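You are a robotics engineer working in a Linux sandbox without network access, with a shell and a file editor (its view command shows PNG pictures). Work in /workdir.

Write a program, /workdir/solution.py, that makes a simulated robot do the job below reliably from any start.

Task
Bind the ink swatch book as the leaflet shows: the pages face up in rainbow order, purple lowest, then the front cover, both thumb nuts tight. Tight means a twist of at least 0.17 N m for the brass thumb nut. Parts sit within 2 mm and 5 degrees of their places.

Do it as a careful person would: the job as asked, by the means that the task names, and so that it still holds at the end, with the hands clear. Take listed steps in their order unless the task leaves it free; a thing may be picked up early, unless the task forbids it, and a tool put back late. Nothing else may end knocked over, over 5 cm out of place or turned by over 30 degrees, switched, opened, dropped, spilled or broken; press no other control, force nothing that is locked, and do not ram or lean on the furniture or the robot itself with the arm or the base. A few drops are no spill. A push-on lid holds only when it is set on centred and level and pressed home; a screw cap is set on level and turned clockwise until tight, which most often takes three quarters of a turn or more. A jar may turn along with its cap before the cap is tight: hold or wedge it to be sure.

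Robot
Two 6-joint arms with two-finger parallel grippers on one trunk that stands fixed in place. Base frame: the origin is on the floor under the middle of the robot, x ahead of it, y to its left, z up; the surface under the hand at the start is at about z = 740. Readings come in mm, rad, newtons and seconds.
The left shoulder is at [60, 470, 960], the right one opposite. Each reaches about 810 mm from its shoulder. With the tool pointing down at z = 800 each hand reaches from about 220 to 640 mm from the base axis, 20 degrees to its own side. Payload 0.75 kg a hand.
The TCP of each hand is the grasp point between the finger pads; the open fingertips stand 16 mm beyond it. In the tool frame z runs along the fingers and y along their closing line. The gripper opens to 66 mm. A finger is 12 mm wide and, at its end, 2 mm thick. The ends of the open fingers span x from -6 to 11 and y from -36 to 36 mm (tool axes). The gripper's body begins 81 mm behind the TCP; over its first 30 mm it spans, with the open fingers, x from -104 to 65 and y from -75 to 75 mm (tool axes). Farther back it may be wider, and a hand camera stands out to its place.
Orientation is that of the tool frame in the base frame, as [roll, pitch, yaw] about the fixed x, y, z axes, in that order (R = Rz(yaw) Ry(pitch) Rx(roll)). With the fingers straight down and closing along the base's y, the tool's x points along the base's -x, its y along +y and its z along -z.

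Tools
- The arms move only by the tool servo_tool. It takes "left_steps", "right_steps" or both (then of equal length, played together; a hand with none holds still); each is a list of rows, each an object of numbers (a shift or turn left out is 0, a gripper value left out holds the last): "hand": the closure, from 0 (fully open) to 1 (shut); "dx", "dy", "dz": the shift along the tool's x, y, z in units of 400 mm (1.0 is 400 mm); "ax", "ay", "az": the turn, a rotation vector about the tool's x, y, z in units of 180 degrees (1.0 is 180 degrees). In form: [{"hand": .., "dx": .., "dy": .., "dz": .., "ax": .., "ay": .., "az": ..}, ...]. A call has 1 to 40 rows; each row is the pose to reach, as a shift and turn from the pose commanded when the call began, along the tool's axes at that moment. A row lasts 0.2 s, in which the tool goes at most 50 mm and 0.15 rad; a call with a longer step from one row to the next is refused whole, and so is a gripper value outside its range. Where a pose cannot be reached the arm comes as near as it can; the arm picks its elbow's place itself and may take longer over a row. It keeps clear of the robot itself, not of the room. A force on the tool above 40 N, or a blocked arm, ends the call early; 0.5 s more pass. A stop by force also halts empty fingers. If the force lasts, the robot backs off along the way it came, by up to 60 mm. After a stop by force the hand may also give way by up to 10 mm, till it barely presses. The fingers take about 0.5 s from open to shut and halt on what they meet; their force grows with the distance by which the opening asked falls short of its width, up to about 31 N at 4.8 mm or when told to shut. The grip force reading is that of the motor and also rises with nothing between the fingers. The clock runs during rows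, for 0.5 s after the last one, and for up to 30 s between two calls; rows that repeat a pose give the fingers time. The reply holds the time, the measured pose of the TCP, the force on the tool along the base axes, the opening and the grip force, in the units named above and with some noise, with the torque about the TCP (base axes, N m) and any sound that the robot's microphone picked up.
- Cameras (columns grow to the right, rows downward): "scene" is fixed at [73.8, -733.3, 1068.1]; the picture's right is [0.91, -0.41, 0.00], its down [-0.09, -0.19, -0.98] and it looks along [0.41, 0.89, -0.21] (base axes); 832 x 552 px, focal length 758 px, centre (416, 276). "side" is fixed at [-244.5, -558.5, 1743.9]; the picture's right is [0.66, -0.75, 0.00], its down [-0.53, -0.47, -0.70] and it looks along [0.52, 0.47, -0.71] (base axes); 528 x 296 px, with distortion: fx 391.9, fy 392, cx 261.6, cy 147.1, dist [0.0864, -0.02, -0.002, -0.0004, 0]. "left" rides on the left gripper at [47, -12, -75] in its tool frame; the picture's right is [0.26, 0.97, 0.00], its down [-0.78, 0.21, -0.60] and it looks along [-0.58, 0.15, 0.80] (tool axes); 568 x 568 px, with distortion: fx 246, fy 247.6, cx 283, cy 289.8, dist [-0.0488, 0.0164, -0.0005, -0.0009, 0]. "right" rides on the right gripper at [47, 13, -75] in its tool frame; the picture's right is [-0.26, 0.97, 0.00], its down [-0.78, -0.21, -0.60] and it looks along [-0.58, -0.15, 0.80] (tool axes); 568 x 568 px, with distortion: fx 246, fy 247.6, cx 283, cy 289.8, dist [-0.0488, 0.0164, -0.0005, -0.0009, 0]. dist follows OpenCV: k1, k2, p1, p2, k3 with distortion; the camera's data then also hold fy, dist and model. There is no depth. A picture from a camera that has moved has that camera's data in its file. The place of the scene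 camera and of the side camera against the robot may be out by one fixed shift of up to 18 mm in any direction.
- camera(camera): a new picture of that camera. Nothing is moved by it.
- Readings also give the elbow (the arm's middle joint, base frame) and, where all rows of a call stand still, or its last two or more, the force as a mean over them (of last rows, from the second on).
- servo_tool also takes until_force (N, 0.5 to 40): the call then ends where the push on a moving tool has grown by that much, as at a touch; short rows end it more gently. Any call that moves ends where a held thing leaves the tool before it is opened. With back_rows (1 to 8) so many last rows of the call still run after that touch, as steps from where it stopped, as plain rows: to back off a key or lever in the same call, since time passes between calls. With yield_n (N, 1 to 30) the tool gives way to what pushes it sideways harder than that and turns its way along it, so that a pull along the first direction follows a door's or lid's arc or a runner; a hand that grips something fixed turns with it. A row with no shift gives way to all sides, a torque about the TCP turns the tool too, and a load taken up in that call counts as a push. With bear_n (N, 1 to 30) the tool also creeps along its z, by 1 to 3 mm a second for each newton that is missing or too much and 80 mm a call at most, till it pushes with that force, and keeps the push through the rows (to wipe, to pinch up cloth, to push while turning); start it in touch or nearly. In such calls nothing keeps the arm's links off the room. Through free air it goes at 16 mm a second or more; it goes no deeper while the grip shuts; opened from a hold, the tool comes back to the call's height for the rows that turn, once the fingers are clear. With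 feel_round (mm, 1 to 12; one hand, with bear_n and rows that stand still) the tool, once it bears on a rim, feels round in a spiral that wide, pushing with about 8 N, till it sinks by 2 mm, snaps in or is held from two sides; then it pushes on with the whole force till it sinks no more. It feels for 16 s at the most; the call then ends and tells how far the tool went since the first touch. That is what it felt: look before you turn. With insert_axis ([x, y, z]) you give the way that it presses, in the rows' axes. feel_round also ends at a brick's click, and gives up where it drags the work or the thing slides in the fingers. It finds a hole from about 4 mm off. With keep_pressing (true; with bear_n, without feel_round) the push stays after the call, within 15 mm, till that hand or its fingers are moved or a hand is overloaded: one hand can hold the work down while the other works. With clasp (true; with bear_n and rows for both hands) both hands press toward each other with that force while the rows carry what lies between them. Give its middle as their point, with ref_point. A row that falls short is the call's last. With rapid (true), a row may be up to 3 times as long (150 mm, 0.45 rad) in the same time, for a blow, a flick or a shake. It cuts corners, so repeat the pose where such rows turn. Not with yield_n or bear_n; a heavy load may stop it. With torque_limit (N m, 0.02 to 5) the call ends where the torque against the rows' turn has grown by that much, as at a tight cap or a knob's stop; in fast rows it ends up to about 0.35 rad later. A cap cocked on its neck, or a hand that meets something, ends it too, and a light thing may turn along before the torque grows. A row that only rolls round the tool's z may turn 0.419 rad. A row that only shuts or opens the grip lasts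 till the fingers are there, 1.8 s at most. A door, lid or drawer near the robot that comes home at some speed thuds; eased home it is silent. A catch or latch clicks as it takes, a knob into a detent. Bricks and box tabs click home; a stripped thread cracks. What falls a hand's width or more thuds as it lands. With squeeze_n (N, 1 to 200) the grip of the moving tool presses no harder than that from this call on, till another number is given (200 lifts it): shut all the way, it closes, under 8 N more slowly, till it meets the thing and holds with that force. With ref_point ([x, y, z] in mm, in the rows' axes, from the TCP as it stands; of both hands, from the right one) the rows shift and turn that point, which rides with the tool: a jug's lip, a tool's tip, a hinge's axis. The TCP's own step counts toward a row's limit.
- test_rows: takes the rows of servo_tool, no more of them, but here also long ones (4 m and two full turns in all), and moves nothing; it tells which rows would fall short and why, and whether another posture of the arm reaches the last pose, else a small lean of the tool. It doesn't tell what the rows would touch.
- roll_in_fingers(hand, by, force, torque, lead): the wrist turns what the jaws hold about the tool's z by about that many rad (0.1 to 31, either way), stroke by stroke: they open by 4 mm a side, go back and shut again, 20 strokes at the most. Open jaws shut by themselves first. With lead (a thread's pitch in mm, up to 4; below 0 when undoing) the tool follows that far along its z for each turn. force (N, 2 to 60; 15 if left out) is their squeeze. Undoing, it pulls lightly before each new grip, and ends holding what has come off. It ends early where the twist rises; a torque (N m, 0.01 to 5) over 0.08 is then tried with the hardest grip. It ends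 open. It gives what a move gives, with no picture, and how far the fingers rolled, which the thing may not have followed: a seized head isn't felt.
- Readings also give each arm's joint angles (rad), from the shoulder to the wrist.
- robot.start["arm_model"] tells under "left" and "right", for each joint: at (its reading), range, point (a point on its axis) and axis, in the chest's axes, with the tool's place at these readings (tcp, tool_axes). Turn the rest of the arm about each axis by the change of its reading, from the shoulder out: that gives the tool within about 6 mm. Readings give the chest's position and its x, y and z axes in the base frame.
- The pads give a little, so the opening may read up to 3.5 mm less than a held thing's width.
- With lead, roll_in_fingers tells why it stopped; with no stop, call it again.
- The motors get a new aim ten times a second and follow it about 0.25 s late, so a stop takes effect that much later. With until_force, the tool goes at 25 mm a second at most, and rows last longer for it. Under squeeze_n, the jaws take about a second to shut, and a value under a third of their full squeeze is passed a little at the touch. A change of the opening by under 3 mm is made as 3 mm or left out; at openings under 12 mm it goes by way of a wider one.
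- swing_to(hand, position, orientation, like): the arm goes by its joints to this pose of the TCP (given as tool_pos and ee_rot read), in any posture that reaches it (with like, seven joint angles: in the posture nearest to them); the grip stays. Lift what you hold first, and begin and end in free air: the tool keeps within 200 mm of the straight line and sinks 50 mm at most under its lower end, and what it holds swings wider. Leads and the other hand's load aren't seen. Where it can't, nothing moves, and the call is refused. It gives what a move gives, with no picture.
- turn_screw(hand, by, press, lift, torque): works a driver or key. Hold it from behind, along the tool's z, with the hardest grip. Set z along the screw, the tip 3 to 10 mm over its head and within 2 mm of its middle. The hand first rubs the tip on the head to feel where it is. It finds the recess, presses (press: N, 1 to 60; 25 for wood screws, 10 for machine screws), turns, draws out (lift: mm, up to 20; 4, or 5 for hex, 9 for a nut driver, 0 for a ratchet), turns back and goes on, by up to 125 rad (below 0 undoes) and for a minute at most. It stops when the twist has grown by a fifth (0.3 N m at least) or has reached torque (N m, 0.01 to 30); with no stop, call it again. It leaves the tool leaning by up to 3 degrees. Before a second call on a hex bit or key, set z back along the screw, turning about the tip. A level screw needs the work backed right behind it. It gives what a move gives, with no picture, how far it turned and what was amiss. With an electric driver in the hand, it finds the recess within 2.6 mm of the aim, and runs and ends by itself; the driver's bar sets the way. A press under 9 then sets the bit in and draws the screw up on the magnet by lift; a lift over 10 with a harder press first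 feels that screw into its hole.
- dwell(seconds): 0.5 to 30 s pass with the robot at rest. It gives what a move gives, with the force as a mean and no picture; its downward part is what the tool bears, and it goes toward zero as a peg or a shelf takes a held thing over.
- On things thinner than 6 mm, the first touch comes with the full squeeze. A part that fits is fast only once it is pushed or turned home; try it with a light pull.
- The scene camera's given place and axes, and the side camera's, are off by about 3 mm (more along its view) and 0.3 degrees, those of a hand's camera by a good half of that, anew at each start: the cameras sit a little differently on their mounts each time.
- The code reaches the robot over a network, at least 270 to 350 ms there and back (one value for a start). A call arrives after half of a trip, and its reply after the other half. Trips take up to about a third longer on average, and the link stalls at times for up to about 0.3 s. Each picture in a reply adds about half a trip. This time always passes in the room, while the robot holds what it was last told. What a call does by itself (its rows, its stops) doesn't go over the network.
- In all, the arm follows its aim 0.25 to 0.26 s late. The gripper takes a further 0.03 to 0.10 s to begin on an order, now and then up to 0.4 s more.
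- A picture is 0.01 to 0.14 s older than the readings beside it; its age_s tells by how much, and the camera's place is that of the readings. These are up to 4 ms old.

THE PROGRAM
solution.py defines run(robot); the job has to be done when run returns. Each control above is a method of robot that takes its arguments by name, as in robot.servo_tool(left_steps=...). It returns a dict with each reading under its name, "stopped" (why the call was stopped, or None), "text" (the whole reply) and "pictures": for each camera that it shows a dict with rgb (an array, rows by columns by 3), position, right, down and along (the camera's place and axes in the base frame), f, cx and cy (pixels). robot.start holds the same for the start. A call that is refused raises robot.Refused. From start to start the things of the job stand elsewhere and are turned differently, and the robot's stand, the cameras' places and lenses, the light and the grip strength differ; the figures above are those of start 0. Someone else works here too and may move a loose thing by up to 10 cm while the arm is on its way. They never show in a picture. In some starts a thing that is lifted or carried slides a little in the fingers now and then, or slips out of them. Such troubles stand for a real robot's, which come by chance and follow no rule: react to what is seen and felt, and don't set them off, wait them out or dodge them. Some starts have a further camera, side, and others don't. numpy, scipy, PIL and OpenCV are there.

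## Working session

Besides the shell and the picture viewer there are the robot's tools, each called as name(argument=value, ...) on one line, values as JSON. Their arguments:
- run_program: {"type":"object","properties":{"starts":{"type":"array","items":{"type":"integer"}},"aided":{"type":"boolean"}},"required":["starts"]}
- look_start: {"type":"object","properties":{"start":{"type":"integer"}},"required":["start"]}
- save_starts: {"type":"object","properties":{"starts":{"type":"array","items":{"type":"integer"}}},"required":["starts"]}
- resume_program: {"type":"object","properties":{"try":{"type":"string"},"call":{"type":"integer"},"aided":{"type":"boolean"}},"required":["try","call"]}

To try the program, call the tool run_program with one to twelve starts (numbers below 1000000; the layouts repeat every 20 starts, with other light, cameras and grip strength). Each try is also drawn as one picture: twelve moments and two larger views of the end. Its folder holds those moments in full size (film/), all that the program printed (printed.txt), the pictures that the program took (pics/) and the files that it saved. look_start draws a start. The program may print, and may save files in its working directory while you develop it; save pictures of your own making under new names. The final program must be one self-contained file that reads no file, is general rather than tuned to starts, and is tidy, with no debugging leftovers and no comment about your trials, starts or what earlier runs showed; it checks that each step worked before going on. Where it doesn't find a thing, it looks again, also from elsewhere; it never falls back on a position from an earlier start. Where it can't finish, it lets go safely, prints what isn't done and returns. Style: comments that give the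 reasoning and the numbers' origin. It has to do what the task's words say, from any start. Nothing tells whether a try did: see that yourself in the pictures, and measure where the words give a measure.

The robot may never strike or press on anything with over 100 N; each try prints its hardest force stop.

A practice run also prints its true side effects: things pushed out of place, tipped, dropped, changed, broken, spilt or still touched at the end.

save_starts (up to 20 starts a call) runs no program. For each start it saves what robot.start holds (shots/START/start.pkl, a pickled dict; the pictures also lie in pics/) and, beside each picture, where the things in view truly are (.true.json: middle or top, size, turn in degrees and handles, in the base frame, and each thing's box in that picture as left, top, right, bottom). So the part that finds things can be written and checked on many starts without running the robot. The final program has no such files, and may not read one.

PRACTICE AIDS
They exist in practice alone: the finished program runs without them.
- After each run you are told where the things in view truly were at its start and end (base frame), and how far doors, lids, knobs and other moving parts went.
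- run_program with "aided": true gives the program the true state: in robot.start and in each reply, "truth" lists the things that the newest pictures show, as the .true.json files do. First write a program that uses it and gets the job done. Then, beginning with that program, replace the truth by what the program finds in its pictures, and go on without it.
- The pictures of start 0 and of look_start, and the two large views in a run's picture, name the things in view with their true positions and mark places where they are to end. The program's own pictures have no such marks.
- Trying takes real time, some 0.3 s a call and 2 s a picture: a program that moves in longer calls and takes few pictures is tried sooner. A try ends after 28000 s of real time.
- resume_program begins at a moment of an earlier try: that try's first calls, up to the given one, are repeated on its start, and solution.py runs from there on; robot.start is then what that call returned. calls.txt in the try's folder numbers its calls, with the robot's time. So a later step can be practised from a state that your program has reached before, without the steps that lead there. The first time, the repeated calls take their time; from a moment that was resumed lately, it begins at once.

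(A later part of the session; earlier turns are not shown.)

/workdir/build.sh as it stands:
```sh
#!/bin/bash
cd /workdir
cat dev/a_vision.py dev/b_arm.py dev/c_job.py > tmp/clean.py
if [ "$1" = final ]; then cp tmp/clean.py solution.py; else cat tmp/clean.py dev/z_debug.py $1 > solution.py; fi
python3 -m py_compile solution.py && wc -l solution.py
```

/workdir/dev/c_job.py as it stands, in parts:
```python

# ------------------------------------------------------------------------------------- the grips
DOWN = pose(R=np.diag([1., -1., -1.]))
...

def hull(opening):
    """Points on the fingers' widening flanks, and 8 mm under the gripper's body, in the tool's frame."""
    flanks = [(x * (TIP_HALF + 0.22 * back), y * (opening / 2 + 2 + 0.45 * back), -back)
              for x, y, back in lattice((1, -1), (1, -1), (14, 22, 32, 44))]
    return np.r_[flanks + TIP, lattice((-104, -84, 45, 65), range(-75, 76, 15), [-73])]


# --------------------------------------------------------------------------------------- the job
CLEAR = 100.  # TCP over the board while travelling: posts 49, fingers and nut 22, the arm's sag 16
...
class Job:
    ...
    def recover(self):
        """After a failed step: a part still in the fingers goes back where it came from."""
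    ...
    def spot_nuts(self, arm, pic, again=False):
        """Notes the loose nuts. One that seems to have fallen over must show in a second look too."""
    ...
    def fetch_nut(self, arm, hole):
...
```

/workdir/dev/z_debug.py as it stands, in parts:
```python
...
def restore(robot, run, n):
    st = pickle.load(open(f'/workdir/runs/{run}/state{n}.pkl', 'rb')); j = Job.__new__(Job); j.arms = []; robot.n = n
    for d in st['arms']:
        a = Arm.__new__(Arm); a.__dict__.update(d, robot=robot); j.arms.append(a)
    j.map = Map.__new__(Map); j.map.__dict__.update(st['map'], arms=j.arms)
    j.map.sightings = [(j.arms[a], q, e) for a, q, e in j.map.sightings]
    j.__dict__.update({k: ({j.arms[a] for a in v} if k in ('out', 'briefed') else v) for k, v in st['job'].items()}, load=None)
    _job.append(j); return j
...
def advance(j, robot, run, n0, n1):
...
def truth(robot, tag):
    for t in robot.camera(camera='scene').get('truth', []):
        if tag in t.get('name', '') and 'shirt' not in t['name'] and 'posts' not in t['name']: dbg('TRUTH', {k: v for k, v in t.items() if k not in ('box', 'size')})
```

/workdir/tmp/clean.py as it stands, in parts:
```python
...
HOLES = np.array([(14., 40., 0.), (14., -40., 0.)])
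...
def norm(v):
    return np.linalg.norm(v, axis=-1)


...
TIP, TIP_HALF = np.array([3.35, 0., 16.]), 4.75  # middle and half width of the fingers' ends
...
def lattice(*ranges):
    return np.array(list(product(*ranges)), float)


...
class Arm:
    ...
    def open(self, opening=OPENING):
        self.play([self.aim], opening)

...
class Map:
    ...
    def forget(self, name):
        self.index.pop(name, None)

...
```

resume_program(try="015_start6", call=224, aided=true)

```text
start 6: the program ran to its end; ended at 530 s after 55 calls; force stops 0; side effects: none; picture: runs/016_start6/film.png
truly, at the start (base frame, mm): purple swatch page middle [366.0, -155.0, 761.0], turned -90.0 degrees; blue swatch page middle [454.0, 225.0, 761.0], turned -90.0 degrees; green swatch page middle [278.0, -155.0, 761.0], turned -90.0 degrees; yellow swatch page middle [278.0, 225.0, 761.0], turned -90.0 degrees; orange swatch page middle [454.0, -155.0, 761.0], turned -90.0 degrees; red swatch page middle [366.0, 225.0, 761.0], turned -90.0 degrees; front cover middle [462.0, 35.0, 761.0], turned -90.0 degrees; brass thumb nut middle [282.0, 75.0, 757.0], turned -90.0 degrees; brass thumb nut middle [282.0, -5.0, 757.0], turned -90.0 degrees; back cover with posts middle [370.0, 35.0, 780.0], turned -90.0 degrees; swatch book board middle [370.0, 35.0, 753.0], turned -90.0 degrees; leaf-stamped t-shirt middle [398.0, -406.0, 770.0], its own corners (two of the hem, then the upper outer ends) [[417.0, -358.0, 742.0], [412.0, -423.0, 741.0], [415.0, -490.0, 741.0], [359.0, -344.0, 741.0]], the middle of its top edge [387.0, -459.0, 767.0], 21% lying open; leaflet middle [650.0, 14.0, 873.0], turned -92.0 degrees
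truly, at the end (base frame, mm): purple swatch page middle [366.0, 35.0, 767.0], turned -90.0 degrees; blue swatch page middle [367.0, 36.0, 770.0], turned -90.0 degrees; green swatch page middle [367.0, 35.0, 773.0], turned -90.0 degrees; yellow swatch page middle [367.0, 35.0, 776.0], turned -90.0 degrees; orange swatch page middle [454.0, -155.0, 761.0], turned -90.0 degrees; red swatch page middle [365.0, 225.0, 761.0], turned -88.0 degrees; front cover middle [462.0, 35.0, 761.0], turned -90.0 degrees; brass thumb nut middle [282.0, 75.0, 757.0], turned -90.0 degrees; brass thumb nut middle [282.0, -5.0, 757.0], turned -90.0 degrees; back cover with posts middle [370.0, 35.0, 780.0], turned -90.0 degrees; swatch book board middle [370.0, 35.0, 753.0], turned -90.0 degrees; leaf-stamped t-shirt middle [398.0, -406.0, 770.0], its own corners (two of the hem, then the upper outer ends) [[417.0, -358.0, 742.0], [412.0, -423.0, 741.0], [415.0, -490.0, 741.0], [359.0, -344.0, 741.0]], the middle of its top edge [387.0, -459.0, 767.0], 21% lying open; leaflet middle [650.0, 14.0, 873.0], turned -92.0 degrees; folded yellow t-shirt middle [350.0, -715.0, 771.0], turned -89.0 degrees; folded yellow t-shirt middle [360.0, -711.0, 750.0], turned -91.0 degrees
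done
```

```bash
cd /workdir && cut -c1-210 runs/016_start6/dbg.txt | head -50
cat > dev/x6.py <<'EOF'
def _run(robot):
    j = restore(robot, '015_start6', 505); advance(j, robot, '015_start6', 505, 528)
    j.nuts = []; j.briefed.clear(); j.lost['nut'] = [np.array([300., 70, 750])]
    j.map.forget('cover')
    spot = j.spot_nuts
    def only(arm, pic, again=False):
        Job.spot_nuts(j, arm, pic, again); j.nuts = [n for n in j.nuts if norm(n[:2, 3] - (285, -5)) > 20] ; return j.nuts
    j.spot_nuts = only
    for k in range(3):
        try:
            j.fetch_nut(j.arms[0], HOLES[0])
        except Trouble as t: print(t); j.recover()
        truth(robot, 'nut')
EOF
./build.sh dev/x6.py
```

```text
[   0.0] BIND yellow False book [376.28  34.81 766.35] yaw -0.0 tilt [0. 0.]
[ 432.4]    #227 picture left
[ 432.4]     saw red(0.98,[ 0.4 -0.2 -0.1]) yellow(1.00,[-0.7  0.1  2.5]) cover(0.98,[-2.5  2.7  3.7]) green(0.96,[-1.8  2.9  3.9]) | marks 18
[ 432.4]   plan left [  1. -32.  -6.   0.] relay [288.82 224.99 764.54] yaw -0.1 tilt [0. 0.]
[ 439.2]   approach left [312.5  160.04 787.63] x 1 miss [-0.56 -0.08 -0.12 -0.33  0.01  0.  ] lag [-2.51 10.69  8.84 -1.52 -5.28 -0.67] #229 F [0.1, -0.6, 0.7] M [0.08, 0.1, 0.0] w 65.7 g 0.1
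[ 440.6]    #231 picture left
[ 440.6]     saw yellow(0.96,[0.  0.6 4.8]) | marks 19
[ 447.2]   approach left [311.96 160.22 772.06] x 2 miss [ 0.96  0.27 -0.1  -0.07  0.16  0.18] lag [-4.7  15.27 -5.86 -0.94 -1.21 -3.39] #233 F [-1.1, 1.4, 0.7] M [0.07, 0.08, 0.02] w 65.7 g 0.0
[ 448.6]   lower 4.9 went [ 0.26 -0.43 -4.22 -0.12  0.01 -0.08] #234 F [-1.0, 2.5, 2.7] M [0.04, 0.03, 0.02] w 65.7 g 0.1
[ 450.6]   shut went [ 1.61 -0.14 -0.16  0.13 -0.22 -0.19] #235 F [-2.7, 3.2, 2.6] M [-0.08, -0.15, -0.01] w 45.2 g 10.5
[ 454.0]    #238 picture left
[ 454.0]     saw green(0.96,[-1.1  1.7  1.9]) | marks 19
[ 454.0]   held [316.55 193.55 806.42] yaw 1.7 tilt [-0.28 16.58] slip [ 0.22  0.82 -2.38 -0.09 -0.75  1.17]
[ 460.3]   approach left [286.53 187.13 792.3 ] x 1 miss [ 3.41 -2.91  2.72 -0.3  -0.54 -0.31] lag [-3.16 16.88  3.38  7.11 -2.61 -2.3 ] #240 F [1.0, 0.4, 2.0] M [0.07, 0.02, 0.03] w 45.2 g 10.8
[ 462.7]   approach left [286.53 187.13 782.12] x 1 miss [ 0.87 -0.26  0.54 -0.09  0.06  0.5 ] lag [-2.42 16.79  4.61  5.59 -3.72 -2.65] #241 F [0.6, -0.6, 1.7] M [0.1, 0.01, 0.08] w 45.2 g 10.2
[ 464.1]   lower 5.5 went [-0.28  0.13 -6.5   0.1   0.1  -0.13] #242 F [-0.4, -1.1, 1.4] M [0.08, 0.03, 0.0] w 45.2 g 10.3
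[ 465.3]   open went [-0.12 -0.   -0.2  -0.11  0.   -0.01] #243 F [0.7, -0.7, 5.5] M [0.11, 0.18, 0.06] w 65.7 g 0.1
[ 468.6]    #246 picture left
[ 468.6]     saw green(0.96,[-0.6 -0.4  0.8]) red(0.96,[-0.6  0.2 -0.9]) yellow(0.96,[-0.  -0.   0.1]) | marks 20
[ 468.6]    #247 picture scene
[ 468.6] TRUTH {'name': 'yellow swatch page', 'centre': [279.0, 225.0, 761.0], 'yaw': -89.0, 'tilt': 0, 'foot_top_z': [760.0, 763.0]}
[ 468.6] CHECKPOINT 247
[ 468.6] BIND yellow [289.07 224.71 764.05] yaw 0.2 tilt [0. 0.] book [376.27  34.8  766.28] yaw -0.0 tilt [0. 0.]
[ 468.6]   plan left [  1. -12.   0.   0.] relay False
[ 475.0]    #250 picture left
[ 475.0]     saw green(0.91,[0.3 0.1 0.7]) orange(0.99,[-0.8  0.6  0.6]) book(0.78,[-0.3  0.6  0.7]) | marks 20
[ 479.9]    #253 picture left
[ 479.9]     saw cover(0.94,[-0.  -0.2  0.1]) green(0.92,[ 0.   0.1 -0.1]) book(0.61,[ 0.2 -0.1 -0.1]) | marks 20
[ 486.6]   approach left [289.13 209.3  797.58] x 1 miss [-0.15 -1.1  -0.23 -0.17 -0.11 -0.01] lag [-3.23 16.54  4.6   5.22 -2.09 -3.14] #255 F [1.2, -0.2, 1.8] M [0.04, 0.07, -0.02] w 66.1 g 0.0
[ 487.9]    #257 picture left
[ 487.9]     saw green(0.95,[-2.5  3.4  4. ]) yellow(0.95,[ 0.1  0.1 -0.3]) | marks 20
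[ 490.9]   approach left [289.29 209.62 780.26] x 1 miss [-0.46 -0.68 -0.08 -0.25  0.09  0.39] lag [-3.22 16.63  4.3   3.21 -1.21 -3.61] #258 F [0.9, -0.8, 1.3] M [0.1, 0.07, -0.01] w 66.1 g 0.0
[ 492.3]   lower 4.9 went [-0.03  0.66 -6.06  0.21  0.15 -0.13] #259 F [0.0, -0.7, 0.3] M [0.07, 0.07, -0.01] w 66.1 g 0.0
[ 494.3]   shut went [-0.41  0.33 -0.52 -0.1   0.12 -0.29] #260 F [0.2, 0.0, 2.0] M [0.08, -0.04, -0.03] w 47.5 g 10.5
[ 497.6]    #263 picture left
[ 497.6]     saw red(0.81,[-3.5 -0.7  5.3]) green(0.97,[-0.9  1.7  2. ]) | marks 21
[ 497.6]   held [289.69 223.3  811.7 ] yaw -0.0 tilt [-0.37  1.08] slip [ 0.31 -0.06  1.61 -0.04  0.56 -0.23]
[ 504.9]   approach left [375.93  19.57 826.25] x 1 miss [-0.06 -0.37 -2.41  0.04  0.23  0.06] lag [-3.03 14.28  5.89  2.16 -1.49 -3.43] #265 F [-0.3, -0.1, 1.0] M [0.08, 0.1, 0.05] w 47.1 g 10.0
[ 506.2]    #267 picture left
[ 506.2]     saw  | marks 21
[ 506.2]   held [376.18  34.71 813.63] yaw 0.1 tilt [0.22 0.66] slip [0.01 0.01 0.06 0.18 0.42 0.01]
[ 517.8]   approach left [375.85  19.59 815.74] x 3 miss [ 0.72  0.12 -0.31 -0.07  0.04 -0.03] lag [-1.25 13.53  3.22  0.63 -0.21 -2.69] #270 F [0.3, -0.8, 1.6] M [0.02, 0.11, 0.02] w 47.1 g 10.8
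[ 519.7]   lower 9.2 went [ 0.01 -0.01 -9.52  0.1   0.02 -0.04] #271 F [0.0, -2.1, 1.6] M [0.02, 0.07, -0.01] w 47.1 g 10.3
[ 521.0]    #273 picture left
[ 521.0]     saw  | marks 21
[ 521.0]   held [376.89  35.07 795.62] yaw -0.1 tilt [0.02 0.08] slip [-0.02 -0.   -0.03 -0.01  0.02 -0.01]
[ 523.7]   lower 12.6 went [  0.09  -0.61 -11.73  -0.01   0.02  -0.06] #274 F [0.1, 0.1, 2.1] M [0.05, 0.05, -0.02] w 47.1 g 10.9
[ 524.9]   open went [ 0.51  0.59 -0.88  0.12 -0.11 -0.06] #275 F [-0.3, 0.5, 1.2] M [0.06, 0.04, -0.03] w 66.1 g 0.0
[ 528.2]    #278 picture left
[ 528.2]     saw yellow(0.93,[ 0.  -0.   0.1]) cover(0.85,[-4.2 -0.8  6.3]) | marks 23
1510 solution.py
```

resume_program(try="015_start6", call=528, aided=true)

```text
start 6: the program ran to its end; ended at 1189 s after 72 calls; force stops 0; side effects: sb board is still touched; sb red is still touched; picture: runs/017_start6/film.png
truly, at the start (base frame, mm): purple swatch page middle [366.0, -155.0, 761.0], turned -90.0 degrees; blue swatch page middle [454.0, 225.0, 761.0], turned -90.0 degrees; green swatch page middle [278.0, -155.0, 761.0], turned -90.0 degrees; yellow swatch page middle [278.0, 225.0, 761.0], turned -90.0 degrees; orange swatch page middle [454.0, -155.0, 761.0], turned -90.0 degrees; red swatch page middle [366.0, 225.0, 761.0], turned -90.0 degrees; front cover middle [462.0, 35.0, 761.0], turned -90.0 degrees; brass thumb nut middle [282.0, 75.0, 757.0], turned -90.0 degrees; brass thumb nut middle [282.0, -5.0, 757.0], turned -90.0 degrees; back cover with posts middle [370.0, 35.0, 780.0], turned -90.0 degrees; swatch book board middle [370.0, 35.0, 753.0], turned -90.0 degrees; leaf-stamped t-shirt middle [398.0, -406.0, 770.0], its own corners (two of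 the hem, then the upper outer ends) [[417.0, -358.0, 742.0], [412.0, -423.0, 741.0], [415.0, -490.0, 741.0], [359.0, -344.0, 741.0]], the middle of its top edge [387.0, -459.0, 767.0], 21% lying open; leaflet middle [650.0, 14.0, 873.0], turned -92.0 degrees
truly, at the end (base frame, mm): purple swatch page middle [366.0, 33.0, 769.0], turned -91.0 degrees; blue swatch page middle [367.0, 33.0, 772.0], turned -92.0 degrees; green swatch page middle [367.0, 33.0, 775.0], turned -92.0 degrees; yellow swatch page middle [366.0, 34.0, 778.0], turned -92.0 degrees; orange swatch page middle [366.0, 34.0, 781.0], turned -92.0 degrees; red swatch page middle [366.0, 32.0, 784.0], turned -90.0 degrees; front cover middle [436.0, 35.0, 758.0], turned -90.0 degrees; brass thumb nut middle [299.0, 76.0, 757.0], turned -155.0 degrees; brass thumb nut middle [282.0, -8.0, 757.0], turned -90.0 degrees; back cover with posts middle [370.0, 33.0, 782.0], turned -91.0 degrees; swatch book board middle [369.0, 33.0, 753.0], turned -90.0 degrees; leaf-stamped t-shirt middle [398.0, -406.0, 770.0], its own corners (two of the hem, then the upper outer ends) [[417.0, -358.0, 742.0], [412.0, -423.0, 741.0], [415.0, -490.0, 741.0], [359.0, -344.0, 741.0]], the middle of its top edge [387.0, -459.0, 767.0], 21% lying open; leaflet middle [650.0, 14.0, 873.0], turned -92.0 degrees; folded yellow t-shirt middle [350.0, -715.0, 771.0], turned -89.0 degrees; folded yellow t-shirt middle [360.0, -711.0, 750.0], turned -91.0 degrees
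the nut part cannot be made out in the fingers
Could not lay the part back: the left hand has met something
the nut part cannot be made out in the fingers
the nut part cannot be made out in the fingers
```

```bash
cd /workdir && cut -c1-210 runs/017_start6/dbg.txt | head -60; ls runs/017_start6/pics | head -40; cat tmp/pp.py tmp/pics.py
```

```text
[1023.8]    #531 picture left
[1023.8]     saw red(0.97,[-4.4  1.1  2.2]) | marks 32
[1034.0]    #534 picture left
[1034.0]     saw  | marks 32
[1034.0]   nuts ['[304.41  72.76 751.61] yaw -180.0 tilt [-179.91   -0.  ]', '[286.53  -4.29 764.62] yaw 0.0 tilt [-0.49 -0.65]']
[1034.0]   nuts ['[304.41  72.76 751.61] yaw -180.0 tilt [-179.91   -0.  ]']
[1042.7]   open went [ 0.46 -0.79 -0.33 -0.24  0.11  0.27] #536 F [0.5, -0.2, 1.2] M [0.04, 0.03, -0.04] w 43.7 g 0.0
[1045.1]   approach left [312.56  72.76 788.45] x 1 miss [-3.6   3.05 -5.54  0.84  0.46  0.49] lag [-2.68 15.15 -9.   -1.1   1.26 -5.42] #537 F [-2.5, 2.9, 0.6] M [0.06, 0.06, -0.02] w 43.7 g 0.1
[1046.4]    #539 picture left
[1046.4]     saw  | marks 32
[1049.5]   approach left [312.31  73.19 770.4 ] x 1 miss [ 0.53 -0.56  0.53  0.07  0.24 -0.04] lag [-2.47 13.74 -5.98 -1.44 -1.5  -5.87] #540 F [-2.5, 2.6, 1.9] M [0.02, 0.07, -0.04] w 43.7 g 0.2
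[1050.9]   lower 5.5 went [ 1.02 -0.69 -4.85 -0.33 -0.39 -0.1 ] #541 F [-1.9, 2.0, 0.8] M [0.0, 0.01, 0.02] w 43.7 g 0.0
[1056.9]   shut went [ 1.14  3.03 -0.19  0.57  0.23  0.09] #542 F [-4.7, 7.3, 7.9] M [-0.24, -0.41, 0.23] w 25.5 g 21.8
[1060.2]    #545 picture left
[1060.2] RECOVER <run_path>.Trouble: the nut part cannot be made out in the fingers
[1069.0]   approach left [312.31  73.19 785.19] x 1 miss [-0.86  1.07 -1.05  0.13  0.17 -0.14] lag [-2.46 13.39 -7.85 -1.27 -1.62 -4.54] #548 F [-2.3, 3.2, 0.1] M [0.11, 0.17, -0.02] w 24.3 g 22.0
[1076.2]   open went [ 0.42  0.24 -6.28 -0.09 -0.1  -0.2 ] #551 F [-3.0, 2.8, 1.6] M [-0.01, 0.06, -0.01] w 65.7 g 0.0
[1076.2]    #552 picture scene
[1076.2] TRUTH {'name': 'brass thumb nut', 'centre': [299.0, 78.0, 757.0], 'yaw': -153.0, 'tilt': 180, 'foot_top_z': [750.0, 764.0]}
[1076.2] TRUTH {'name': 'brass thumb nut', 'centre': [282.0, -8.0, 757.0], 'yaw': -90.0, 'tilt': 0, 'foot_top_z': [750.0, 764.0]}
[1082.3]    #555 picture left
[1082.3]     saw red(0.90,[-0.2 -0.1  1.4]) cover(0.90,[ 1.  -0.1 -2.3]) | marks 34
[1082.3]   nuts ['[288.34  -7.73 764.02] yaw 0.0 tilt [-0.26 -0.18]', '[306.38  77.63 751.42] yaw -180.0 tilt [-179.99   -0.01]']
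[1093.8]   open went [-0.3   0.53 -1.82  0.14  0.17  0.02] #557 F [-2.0, 1.3, 0.9] M [-0.01, -0.01, -0.02] w 44.1 g 0.0
[1096.3]   approach left [314.51  77.63 788.26] x 1 miss [-0.91  1.16 -3.18  0.5   0.17  0.12] lag [-3.68 13.53 -4.73 -0.54 -4.86 -2.26] #558 F [-2.6, 2.5, 0.8] M [0.04, 0.07, 0.01] w 44.1 g 0.1
[1097.5]    #560 picture left
[1097.5]     saw  | marks 34
[1100.7]   approach left [313.76  78.28 770.4 ] x 1 miss [ 0.04 -0.19 -0.12 -0.1   0.14 -0.24] lag [-3.62 12.75 -3.56 -0.8  -5.95 -0.98] #561 F [-4.5, 2.9, 3.0] M [-0.05, -0.01, -0.03] w 43.7 g 0.0
[1103.5]   lower 4.9 went [ 0.47 -0.99 -1.52 -0.62  0.02 -0.54] #563 F [-6.0, 7.4, 10.5] M [-0.35, -0.33, -0.01] w 42.6 g 0.0
[1109.5]   shut went [ 0.39 -1.09 -3.19  0.14 -0.18  0.72] #564 F [-2.8, 2.6, 10.7] M [0.06, -0.19, 0.08] w 25.5 g 22.1
[1112.8]    #567 picture left
[1112.8] RECOVER <run_path>.Trouble: the nut part cannot be made out in the fingers
[1121.6]   approach left [313.76  78.28 785.57] x 1 miss [-0.83  1.63 -1.85  0.32 -0.05 -0.01] lag [-3.97 13.04 -8.72  1.73 -3.01 -1.48] #570 F [-2.3, 2.7, -0.4] M [0.08, 0.18, -0.03] w 23.9 g 22.3
[1127.6]   approach left [313.76  78.28 771.4 ] x 2 miss [ 0.52 -1.03  3.68 -0.19  0.08 -0.15] lag [-2.84 21.14 -5.4  -3.75 -7.93 -0.5 ] #572 F [-4.4, 4.4, 6.4] M [-0.02, 0.0, -0.05] w 23.9 g 21.6
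[1130.8]   lower 8.7 went [ 0.67 -3.28 -1.48 -0.81  0.17  0.64] #574 F [-11.7, 16.5, 27.6] M [-0.76, -0.22, 0.71] w 24.3 g 22.0
[1133.7]   open went [-0.33  0.22  0.36  0.    0.28  0.06] #575 F [1.1, -0.7, 0.0] M [0.04, 0.01, -0.03] w 65.7 g 0.0
[1134.8]   open went [ 0.   0.  -0.1 -0.   0.  -0. ] #576 F [0.6, -1.1, 0.1] M [0.05, 0.02, -0.01] w 65.7 g 0.0
[1134.8]    #577 picture scene
[1134.8] TRUTH {'name': 'brass thumb nut', 'centre': [299.0, 76.0, 757.0], 'yaw': -154.0, 'tilt': 180, 'foot_top_z': [750.0, 764.0]}
[1134.8] TRUTH {'name': 'brass thumb nut', 'centre': [282.0, -8.0, 757.0], 'yaw': -90.0, 'tilt': 0, 'foot_top_z': [750.0, 764.0]}
[1140.9]    #580 picture left
[1140.9]     saw red(0.91,[-0.1  0.1  0.4]) cover(0.89,[ 1.1  0.  -2.5]) | marks 34
[1140.9]   nuts ['[288.49  -7.32 764.76] yaw -0.0 tilt [ 0.03 -0.45]', '[306.35  76.54 750.93] yaw -180.0 tilt [-179.99   -0.  ]']
[1153.7]   open went [ 0.1   0.31 -0.71  0.09  0.11  0.11] #582 F [0.6, 0.3, 0.7] M [0.01, 0.01, -0.02] w 43.7 g 0.0
[1156.1]   approach left [314.49  76.54 787.78] x 1 miss [ 0.03  0.72 -4.44  0.32 -0.17 -0.05] lag [-3.57 16.21 -5.67 -0.37 -3.57 -0.86] #583 F [-1.6, 2.7, 1.8] M [0.04, 0.08, -0.03] w 43.7 g 0.1
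[1157.4]    #585 picture left
[1157.4]     saw  | marks 34
[1160.6]   approach left [313.78  76.59 770.41] x 1 miss [ 0.1   0.21 -1.94  0.06  0.19  0.21] lag [-3.14 14.69 -5.22 -1.13 -3.3  -1.09] #586 F [-2.0, 1.7, 1.6] M [0.02, 0.08, 0.0] w 43.7 g 0.0
[1162.0]   lower 3.1 went [ 0.71 -0.71 -1.98 -0.19 -0.23 -0.06] #587 F [-1.3, 2.0, 1.3] M [0.04, 0.05, -0.03] w 43.7 g 0.0
[1168.0]   shut went [-0.31 -0.5  -0.91  0.17 -0.    0.33] #588 F [-4.6, 2.8, 6.1] M [-0.06, -0.26, 0.25] w 25.1 g 22.4
[1171.3]    #591 picture left
[1171.3] RECOVER <run_path>.Trouble: the nut part cannot be made out in the fingers
[1180.1]   approach left [313.78  76.59 785.78] x 1 miss [-0.9   1.21 -1.61  0.39  0.22  0.35] lag [-2.84 13.78 -7.69 -1.45 -2.92 -4.36] #594 F [-2.8, 3.0, -0.5] M [0.1, 0.18, -0.05] w 24.3 g 22.4
[1182.5]   approach left [313.78  76.59 771.41] x 1 miss [ 0.73  0.17 -0.4  -0.02 -0.04 -0.17] lag [-2.63 13.08 -6.64 -0.89 -3.43 -3.58] #595 F [-2.3, 1.6, -0.3] M [0.05, 0.13, -0.02] w 24.3 g 21.6
[1185.3]   lower 4.6 went [ 0.91 -0.89 -4.57 -0.5  -0.27 -0.43] #597 F [-3.1, 3.6, 4.9] M [-0.21, -0.18, 0.01] w 24.3 g 21.8
[1187.0]   open went [ 0.66 -1.3  -0.82  0.06 -0.01  0.74] #598 F [-3.6, 1.8, 4.3] M [0.09, 0.03, -0.02] w 66.1 g 0.0
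[1188.0]   open went [0. 0. 0. 0. 0. 0.] #599 F [-3.1, 3.0, 6.3] M [0.1, -0.06, 0.05] w 66.1 g 0.1
[1188.0]    #600 picture scene
[1188.0] TRUTH {'name': 'brass thumb nut', 'centre': [299.0, 76.0, 757.0], 'yaw': -155.0, 'tilt': 180, 'foot_top_z': [750.0, 764.0]}
[1188.0] TRUTH {'name': 'brass thumb nut', 'centre': [282.0, -8.0, 757.0], 'yaw': -90.0, 'tilt': 0, 'foot_top_z': [750.0, 764.0]}
588_scene.json
588_scene.png
591_left.json
591_left.png
594_left.json
594_left.png
599_left.json
599_left.png
605_left.json
605_left.png
613_scene.json
613_scene.png
616_left.json
616_left.png
621_left.json
621_left.png
628_left.json
628_left.png
639_scene.json
639_scene.png
642_left.json
642_left.png
647_left.json
647_left.png
653_left.json
653_left.png
662_scene.json
662_scene.png
# usage: pp.py cols S  run:call[:x0,y0,size] ...
import sys,cv2,numpy as np
sys.path.insert(0,'/workdir/tmp')
from pics import files
cols=int(sys.argv[1]); S=int(sys.argv[2]); ims=[]
for a in sys.argv[3:]:
    p=a.split(':'); im=cv2.imread(files(p[0])[int(p[1])])
    if len(p)>2: x,y,s=map(int,p[2].split(',')); im=im[y:y+s,x:x+s]
    im=cv2.resize(im,(S,S),interpolation=cv2.INTER_CUBIC); cv2.putText(im,p[0][-7:]+' #'+p[1],(5,20),0,.6,(0,255,255),2); ims.append(im)
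while len(ims)%cols: ims.append(ims[0]*0)
cv2.imwrite('/workdir/tmp/a.png',np.vstack([np.hstack(ims[i:i+cols]) for i in range(0,len(ims),cols)]))
import sys,glob,re,subprocess
def files(run):
    d=(glob.glob(f'runs/{run}')+glob.glob(f'runs/{run}_*'))[0]
    calls=[int(m.group(1)) for m in re.finditer(r'#(\d+) picture',open(d+'/dbg.txt').read())]
    fs=sorted((f for f in glob.glob(d+'/pics/*.png') if not f.split('/')[-1].startswith('000')),key=lambda f:int(f.split('/')[-1].split('_')[0]))
    return dict(zip(calls,fs[len(fs)-len(calls):]))
if __name__=='__main__':
    # run cols half calls...
    import cv2,numpy as np
    m=files(sys.argv[1]); cols=int(sys.argv[2]); h=int(sys.argv[3]); ims=[]; S=min(568,1500//cols)
    for c in sys.argv[4:]:
        im=cv2.imread(m[int(c)])
        if im.shape[0]==568: im=im[284-h:284+h,284-h:284+h]
        im=cv2.resize(im,(S,S),interpolation=cv2.INTER_CUBIC); cv2.putText(im,c,(5,20),0,.6,(0,255,255),2); ims.append(im)
    while len(ims)%cols: ims.append(ims[0]*0)
    cv2.imwrite('tmp/a.png',np.vstack([np.hstack(ims[i:i+cols]) for i in range(0,len(ims),cols)]))
```

```bash
cd /workdir && python3 tmp/pp.py 3 560 017_start6:534 017_start6:539 017_start6:545 017_start6:560 017_start6:567 017_start6:591; cp tmp/a.png tmp/b.png; python3 -c "
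import cv2,numpy as np
ims=[cv2.imread(f'runs/017_start6/pics/{n}_scene.png') for n in (613,662)]
cv2.imwrite('tmp/a.png',np.hstack([cv2.resize(i[200:500,150:550],None,fx=2,fy=2) for i in ims]))"
```

```text
(no output)
```

View /workdir/tmp/b.png

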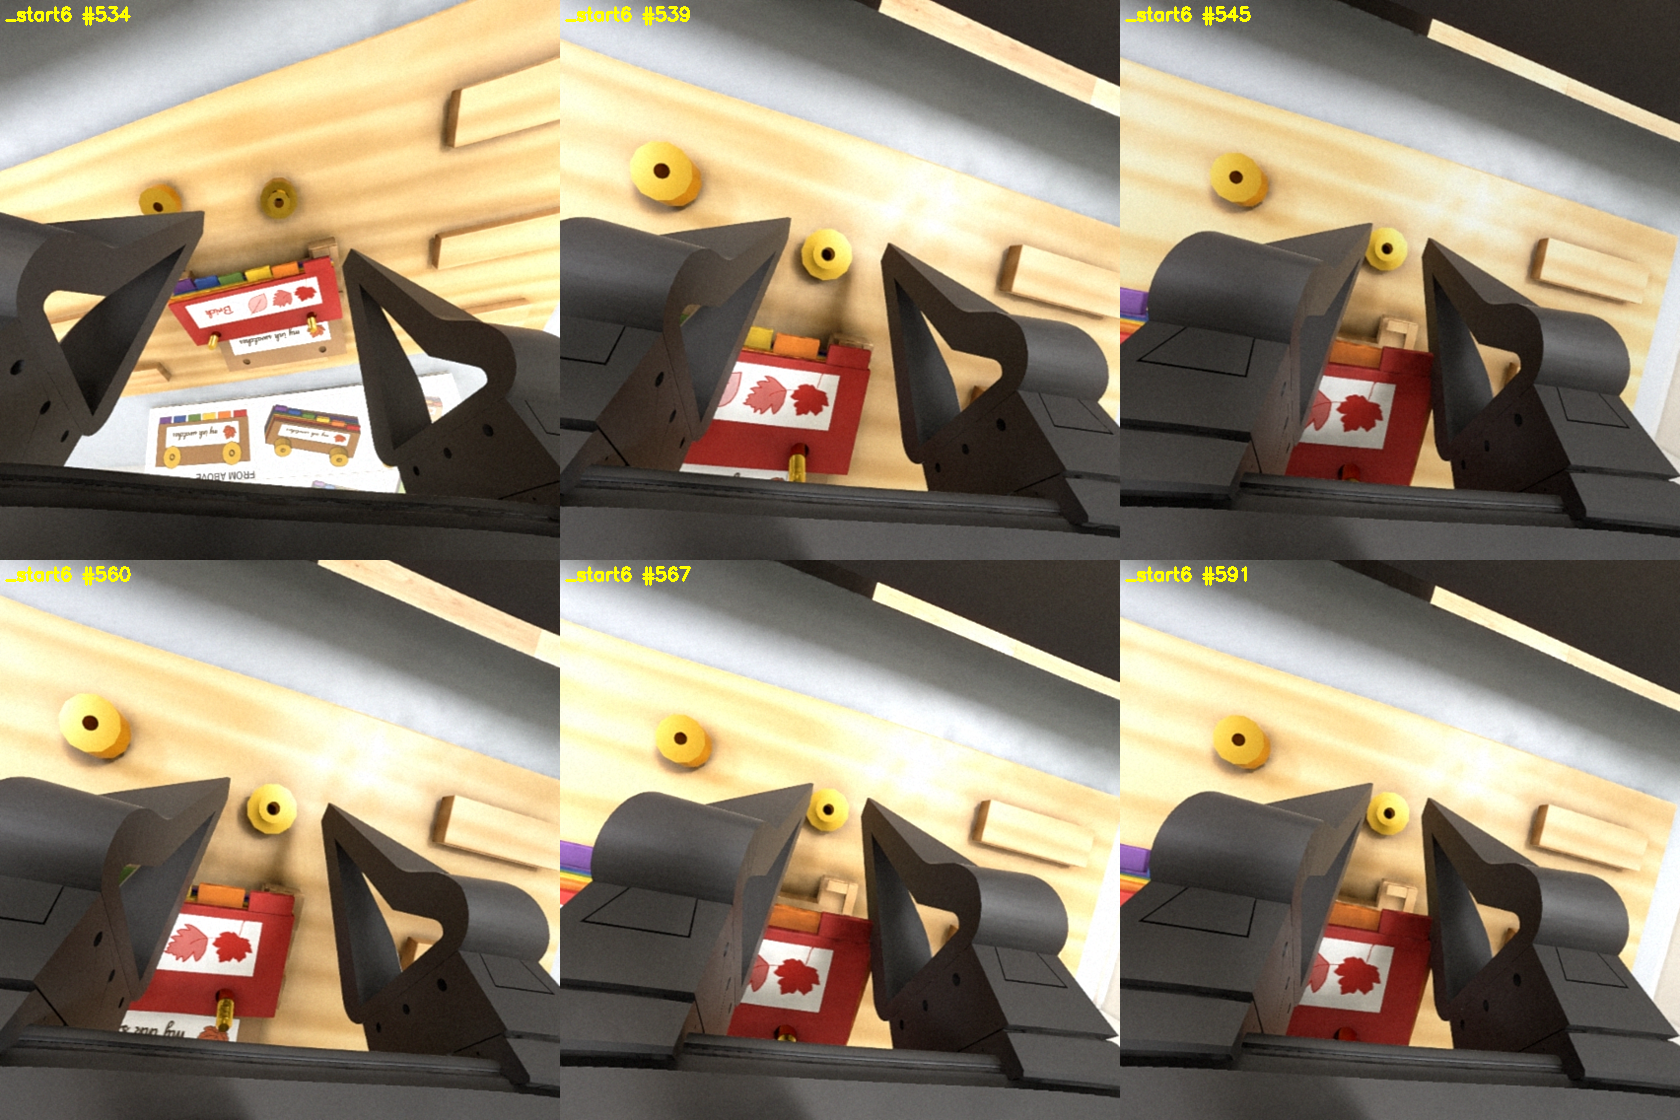

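View /workdir/tmp/a.png

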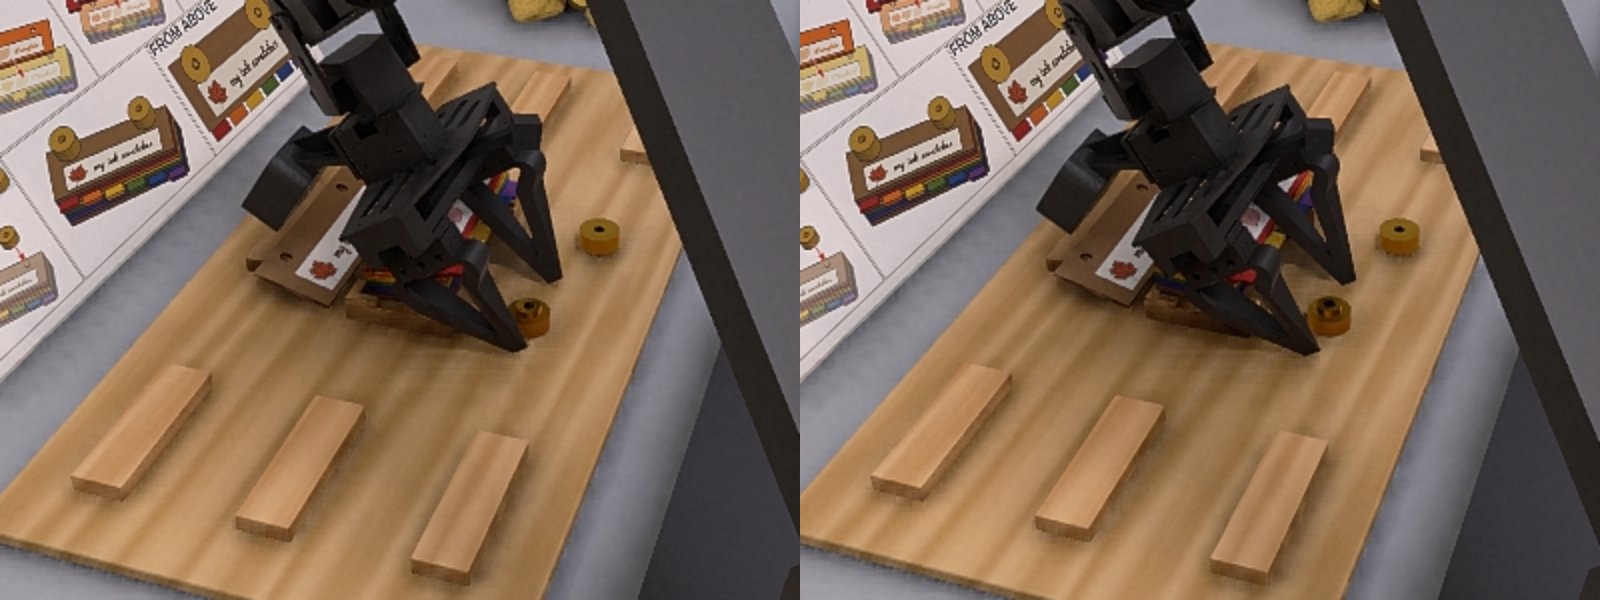

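```bash
cd /workdir && python3 - <<'EOF'
p='dev/c_job.py'; s=open(p).read()
i=s.index("def hull("); j=s.index("# ------",i)
s=s[:i]+'''def hull(opening):
    """Points all through the widening space that the fingers sweep, and 8 mm under the gripper's body."""
    x, y, back = lattice((-1, 0, 1), np.linspace(-1, 1, 7), (14, 22, 32, 44, 58, 72)).T
    fingers = np.c_[x * (TIP_HALF + 0.45 * back), y * (opening / 2 + 2 + 0.45 * back), -back] + TIP
    return np.r_[fingers, lattice(np.linspace(-104, 65, 11), range(-75, 76, 15), [-73])]


'''+s[j:]
open(p,'w').write(s)
EOF
./build.sh dev/x6.py; python3 tmp/t_plan.py 0 > tmp/plan_new.txt; diff tmp/plan_old.txt tmp/plan_new.txt | cut -c1-200
```

```text
1510 solution.py
2c2
<     t 1.1
---
>     t 2.9
5c5
<     t 1.9
---
>     t 7.0
7c7
<     t 1.7
---
>     t 6.4
10c10
<     t 1.9
---
>     t 6.7
12c12
<     t 1.1
---
>     t 2.8
14c14
<     purple  r[-1, -4, 9, 0] sp30/16 -> [  -4. -179.] 20 | l[1, 32, 36, 0] sp12/82
---
>     purple  r[-1, -4, 9, 0] sp30/16 -> [  -4. -179.] 20 | l[1, 40, 33, 0] sp12/81
17c17
<     t 19.5
---
>     t 115.1
19c19
<     t 1.1
---
>     t 2.8
23c23
<     t 8.8
---
>     t 53.5
26c26
<     t 3.6
---
>     t 20.2
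```

resume_program(try="015_start6", call=528, aided=true)

```text
start 6: the program ran to its end; ended at 1342 s after 138 calls; force stops 0; side effects: none; picture: runs/018_start6/film.png
truly, at the start (base frame, mm): purple swatch page middle [366.0, -155.0, 761.0], turned -90.0 degrees; blue swatch page middle [454.0, 225.0, 761.0], turned -90.0 degrees; green swatch page middle [278.0, -155.0, 761.0], turned -90.0 degrees; yellow swatch page middle [278.0, 225.0, 761.0], turned -90.0 degrees; orange swatch page middle [454.0, -155.0, 761.0], turned -90.0 degrees; red swatch page middle [366.0, 225.0, 761.0], turned -90.0 degrees; front cover middle [462.0, 35.0, 761.0], turned -90.0 degrees; brass thumb nut middle [282.0, 75.0, 757.0], turned -90.0 degrees; brass thumb nut middle [282.0, -5.0, 757.0], turned -90.0 degrees; back cover with posts middle [370.0, 35.0, 780.0], turned -90.0 degrees; swatch book board middle [370.0, 35.0, 753.0], turned -90.0 degrees; leaf-stamped t-shirt middle [398.0, -406.0, 770.0], its own corners (two of the hem, then the upper outer ends) [[417.0, -358.0, 742.0], [412.0, -423.0, 741.0], [415.0, -490.0, 741.0], [359.0, -344.0, 741.0]], the middle of its top edge [387.0, -459.0, 767.0], 21% lying open; leaflet middle [650.0, 14.0, 873.0], turned -92.0 degrees
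truly, at the end (base frame, mm): purple swatch page middle [363.0, 35.0, 767.0], turned -90.0 degrees; blue swatch page middle [364.0, 36.0, 770.0], turned -90.0 degrees; green swatch page middle [364.0, 35.0, 773.0], turned -89.0 degrees; yellow swatch page middle [364.0, 36.0, 776.0], turned -90.0 degrees; orange swatch page middle [364.0, 35.0, 779.0], turned -90.0 degrees; red swatch page middle [364.0, 35.0, 782.0], turned -90.0 degrees; front cover middle [435.0, 38.0, 758.0], turned -90.0 degrees; brass thumb nut middle [382.0, 76.0, 800.0], turned -162.0 degrees; brass thumb nut middle [280.0, -4.0, 757.0], turned -90.0 degrees; back cover with posts middle [368.0, 36.0, 780.0], turned -90.0 degrees; swatch book board middle [368.0, 36.0, 753.0], turned -90.0 degrees; leaf-stamped t-shirt middle [398.0, -406.0, 770.0], its own corners (two of the hem, then the upper outer ends) [[417.0, -358.0, 742.0], [412.0, -423.0, 741.0], [415.0, -490.0, 741.0], [359.0, -344.0, 741.0]], the middle of its top edge [387.0, -459.0, 767.0], 21% lying open; leaflet middle [650.0, 14.0, 873.0], turned -92.0 degrees; folded yellow t-shirt middle [350.0, -715.0, 771.0], turned -89.0 degrees; folded yellow t-shirt middle [360.0, -711.0, 750.0], turned -91.0 degrees
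```

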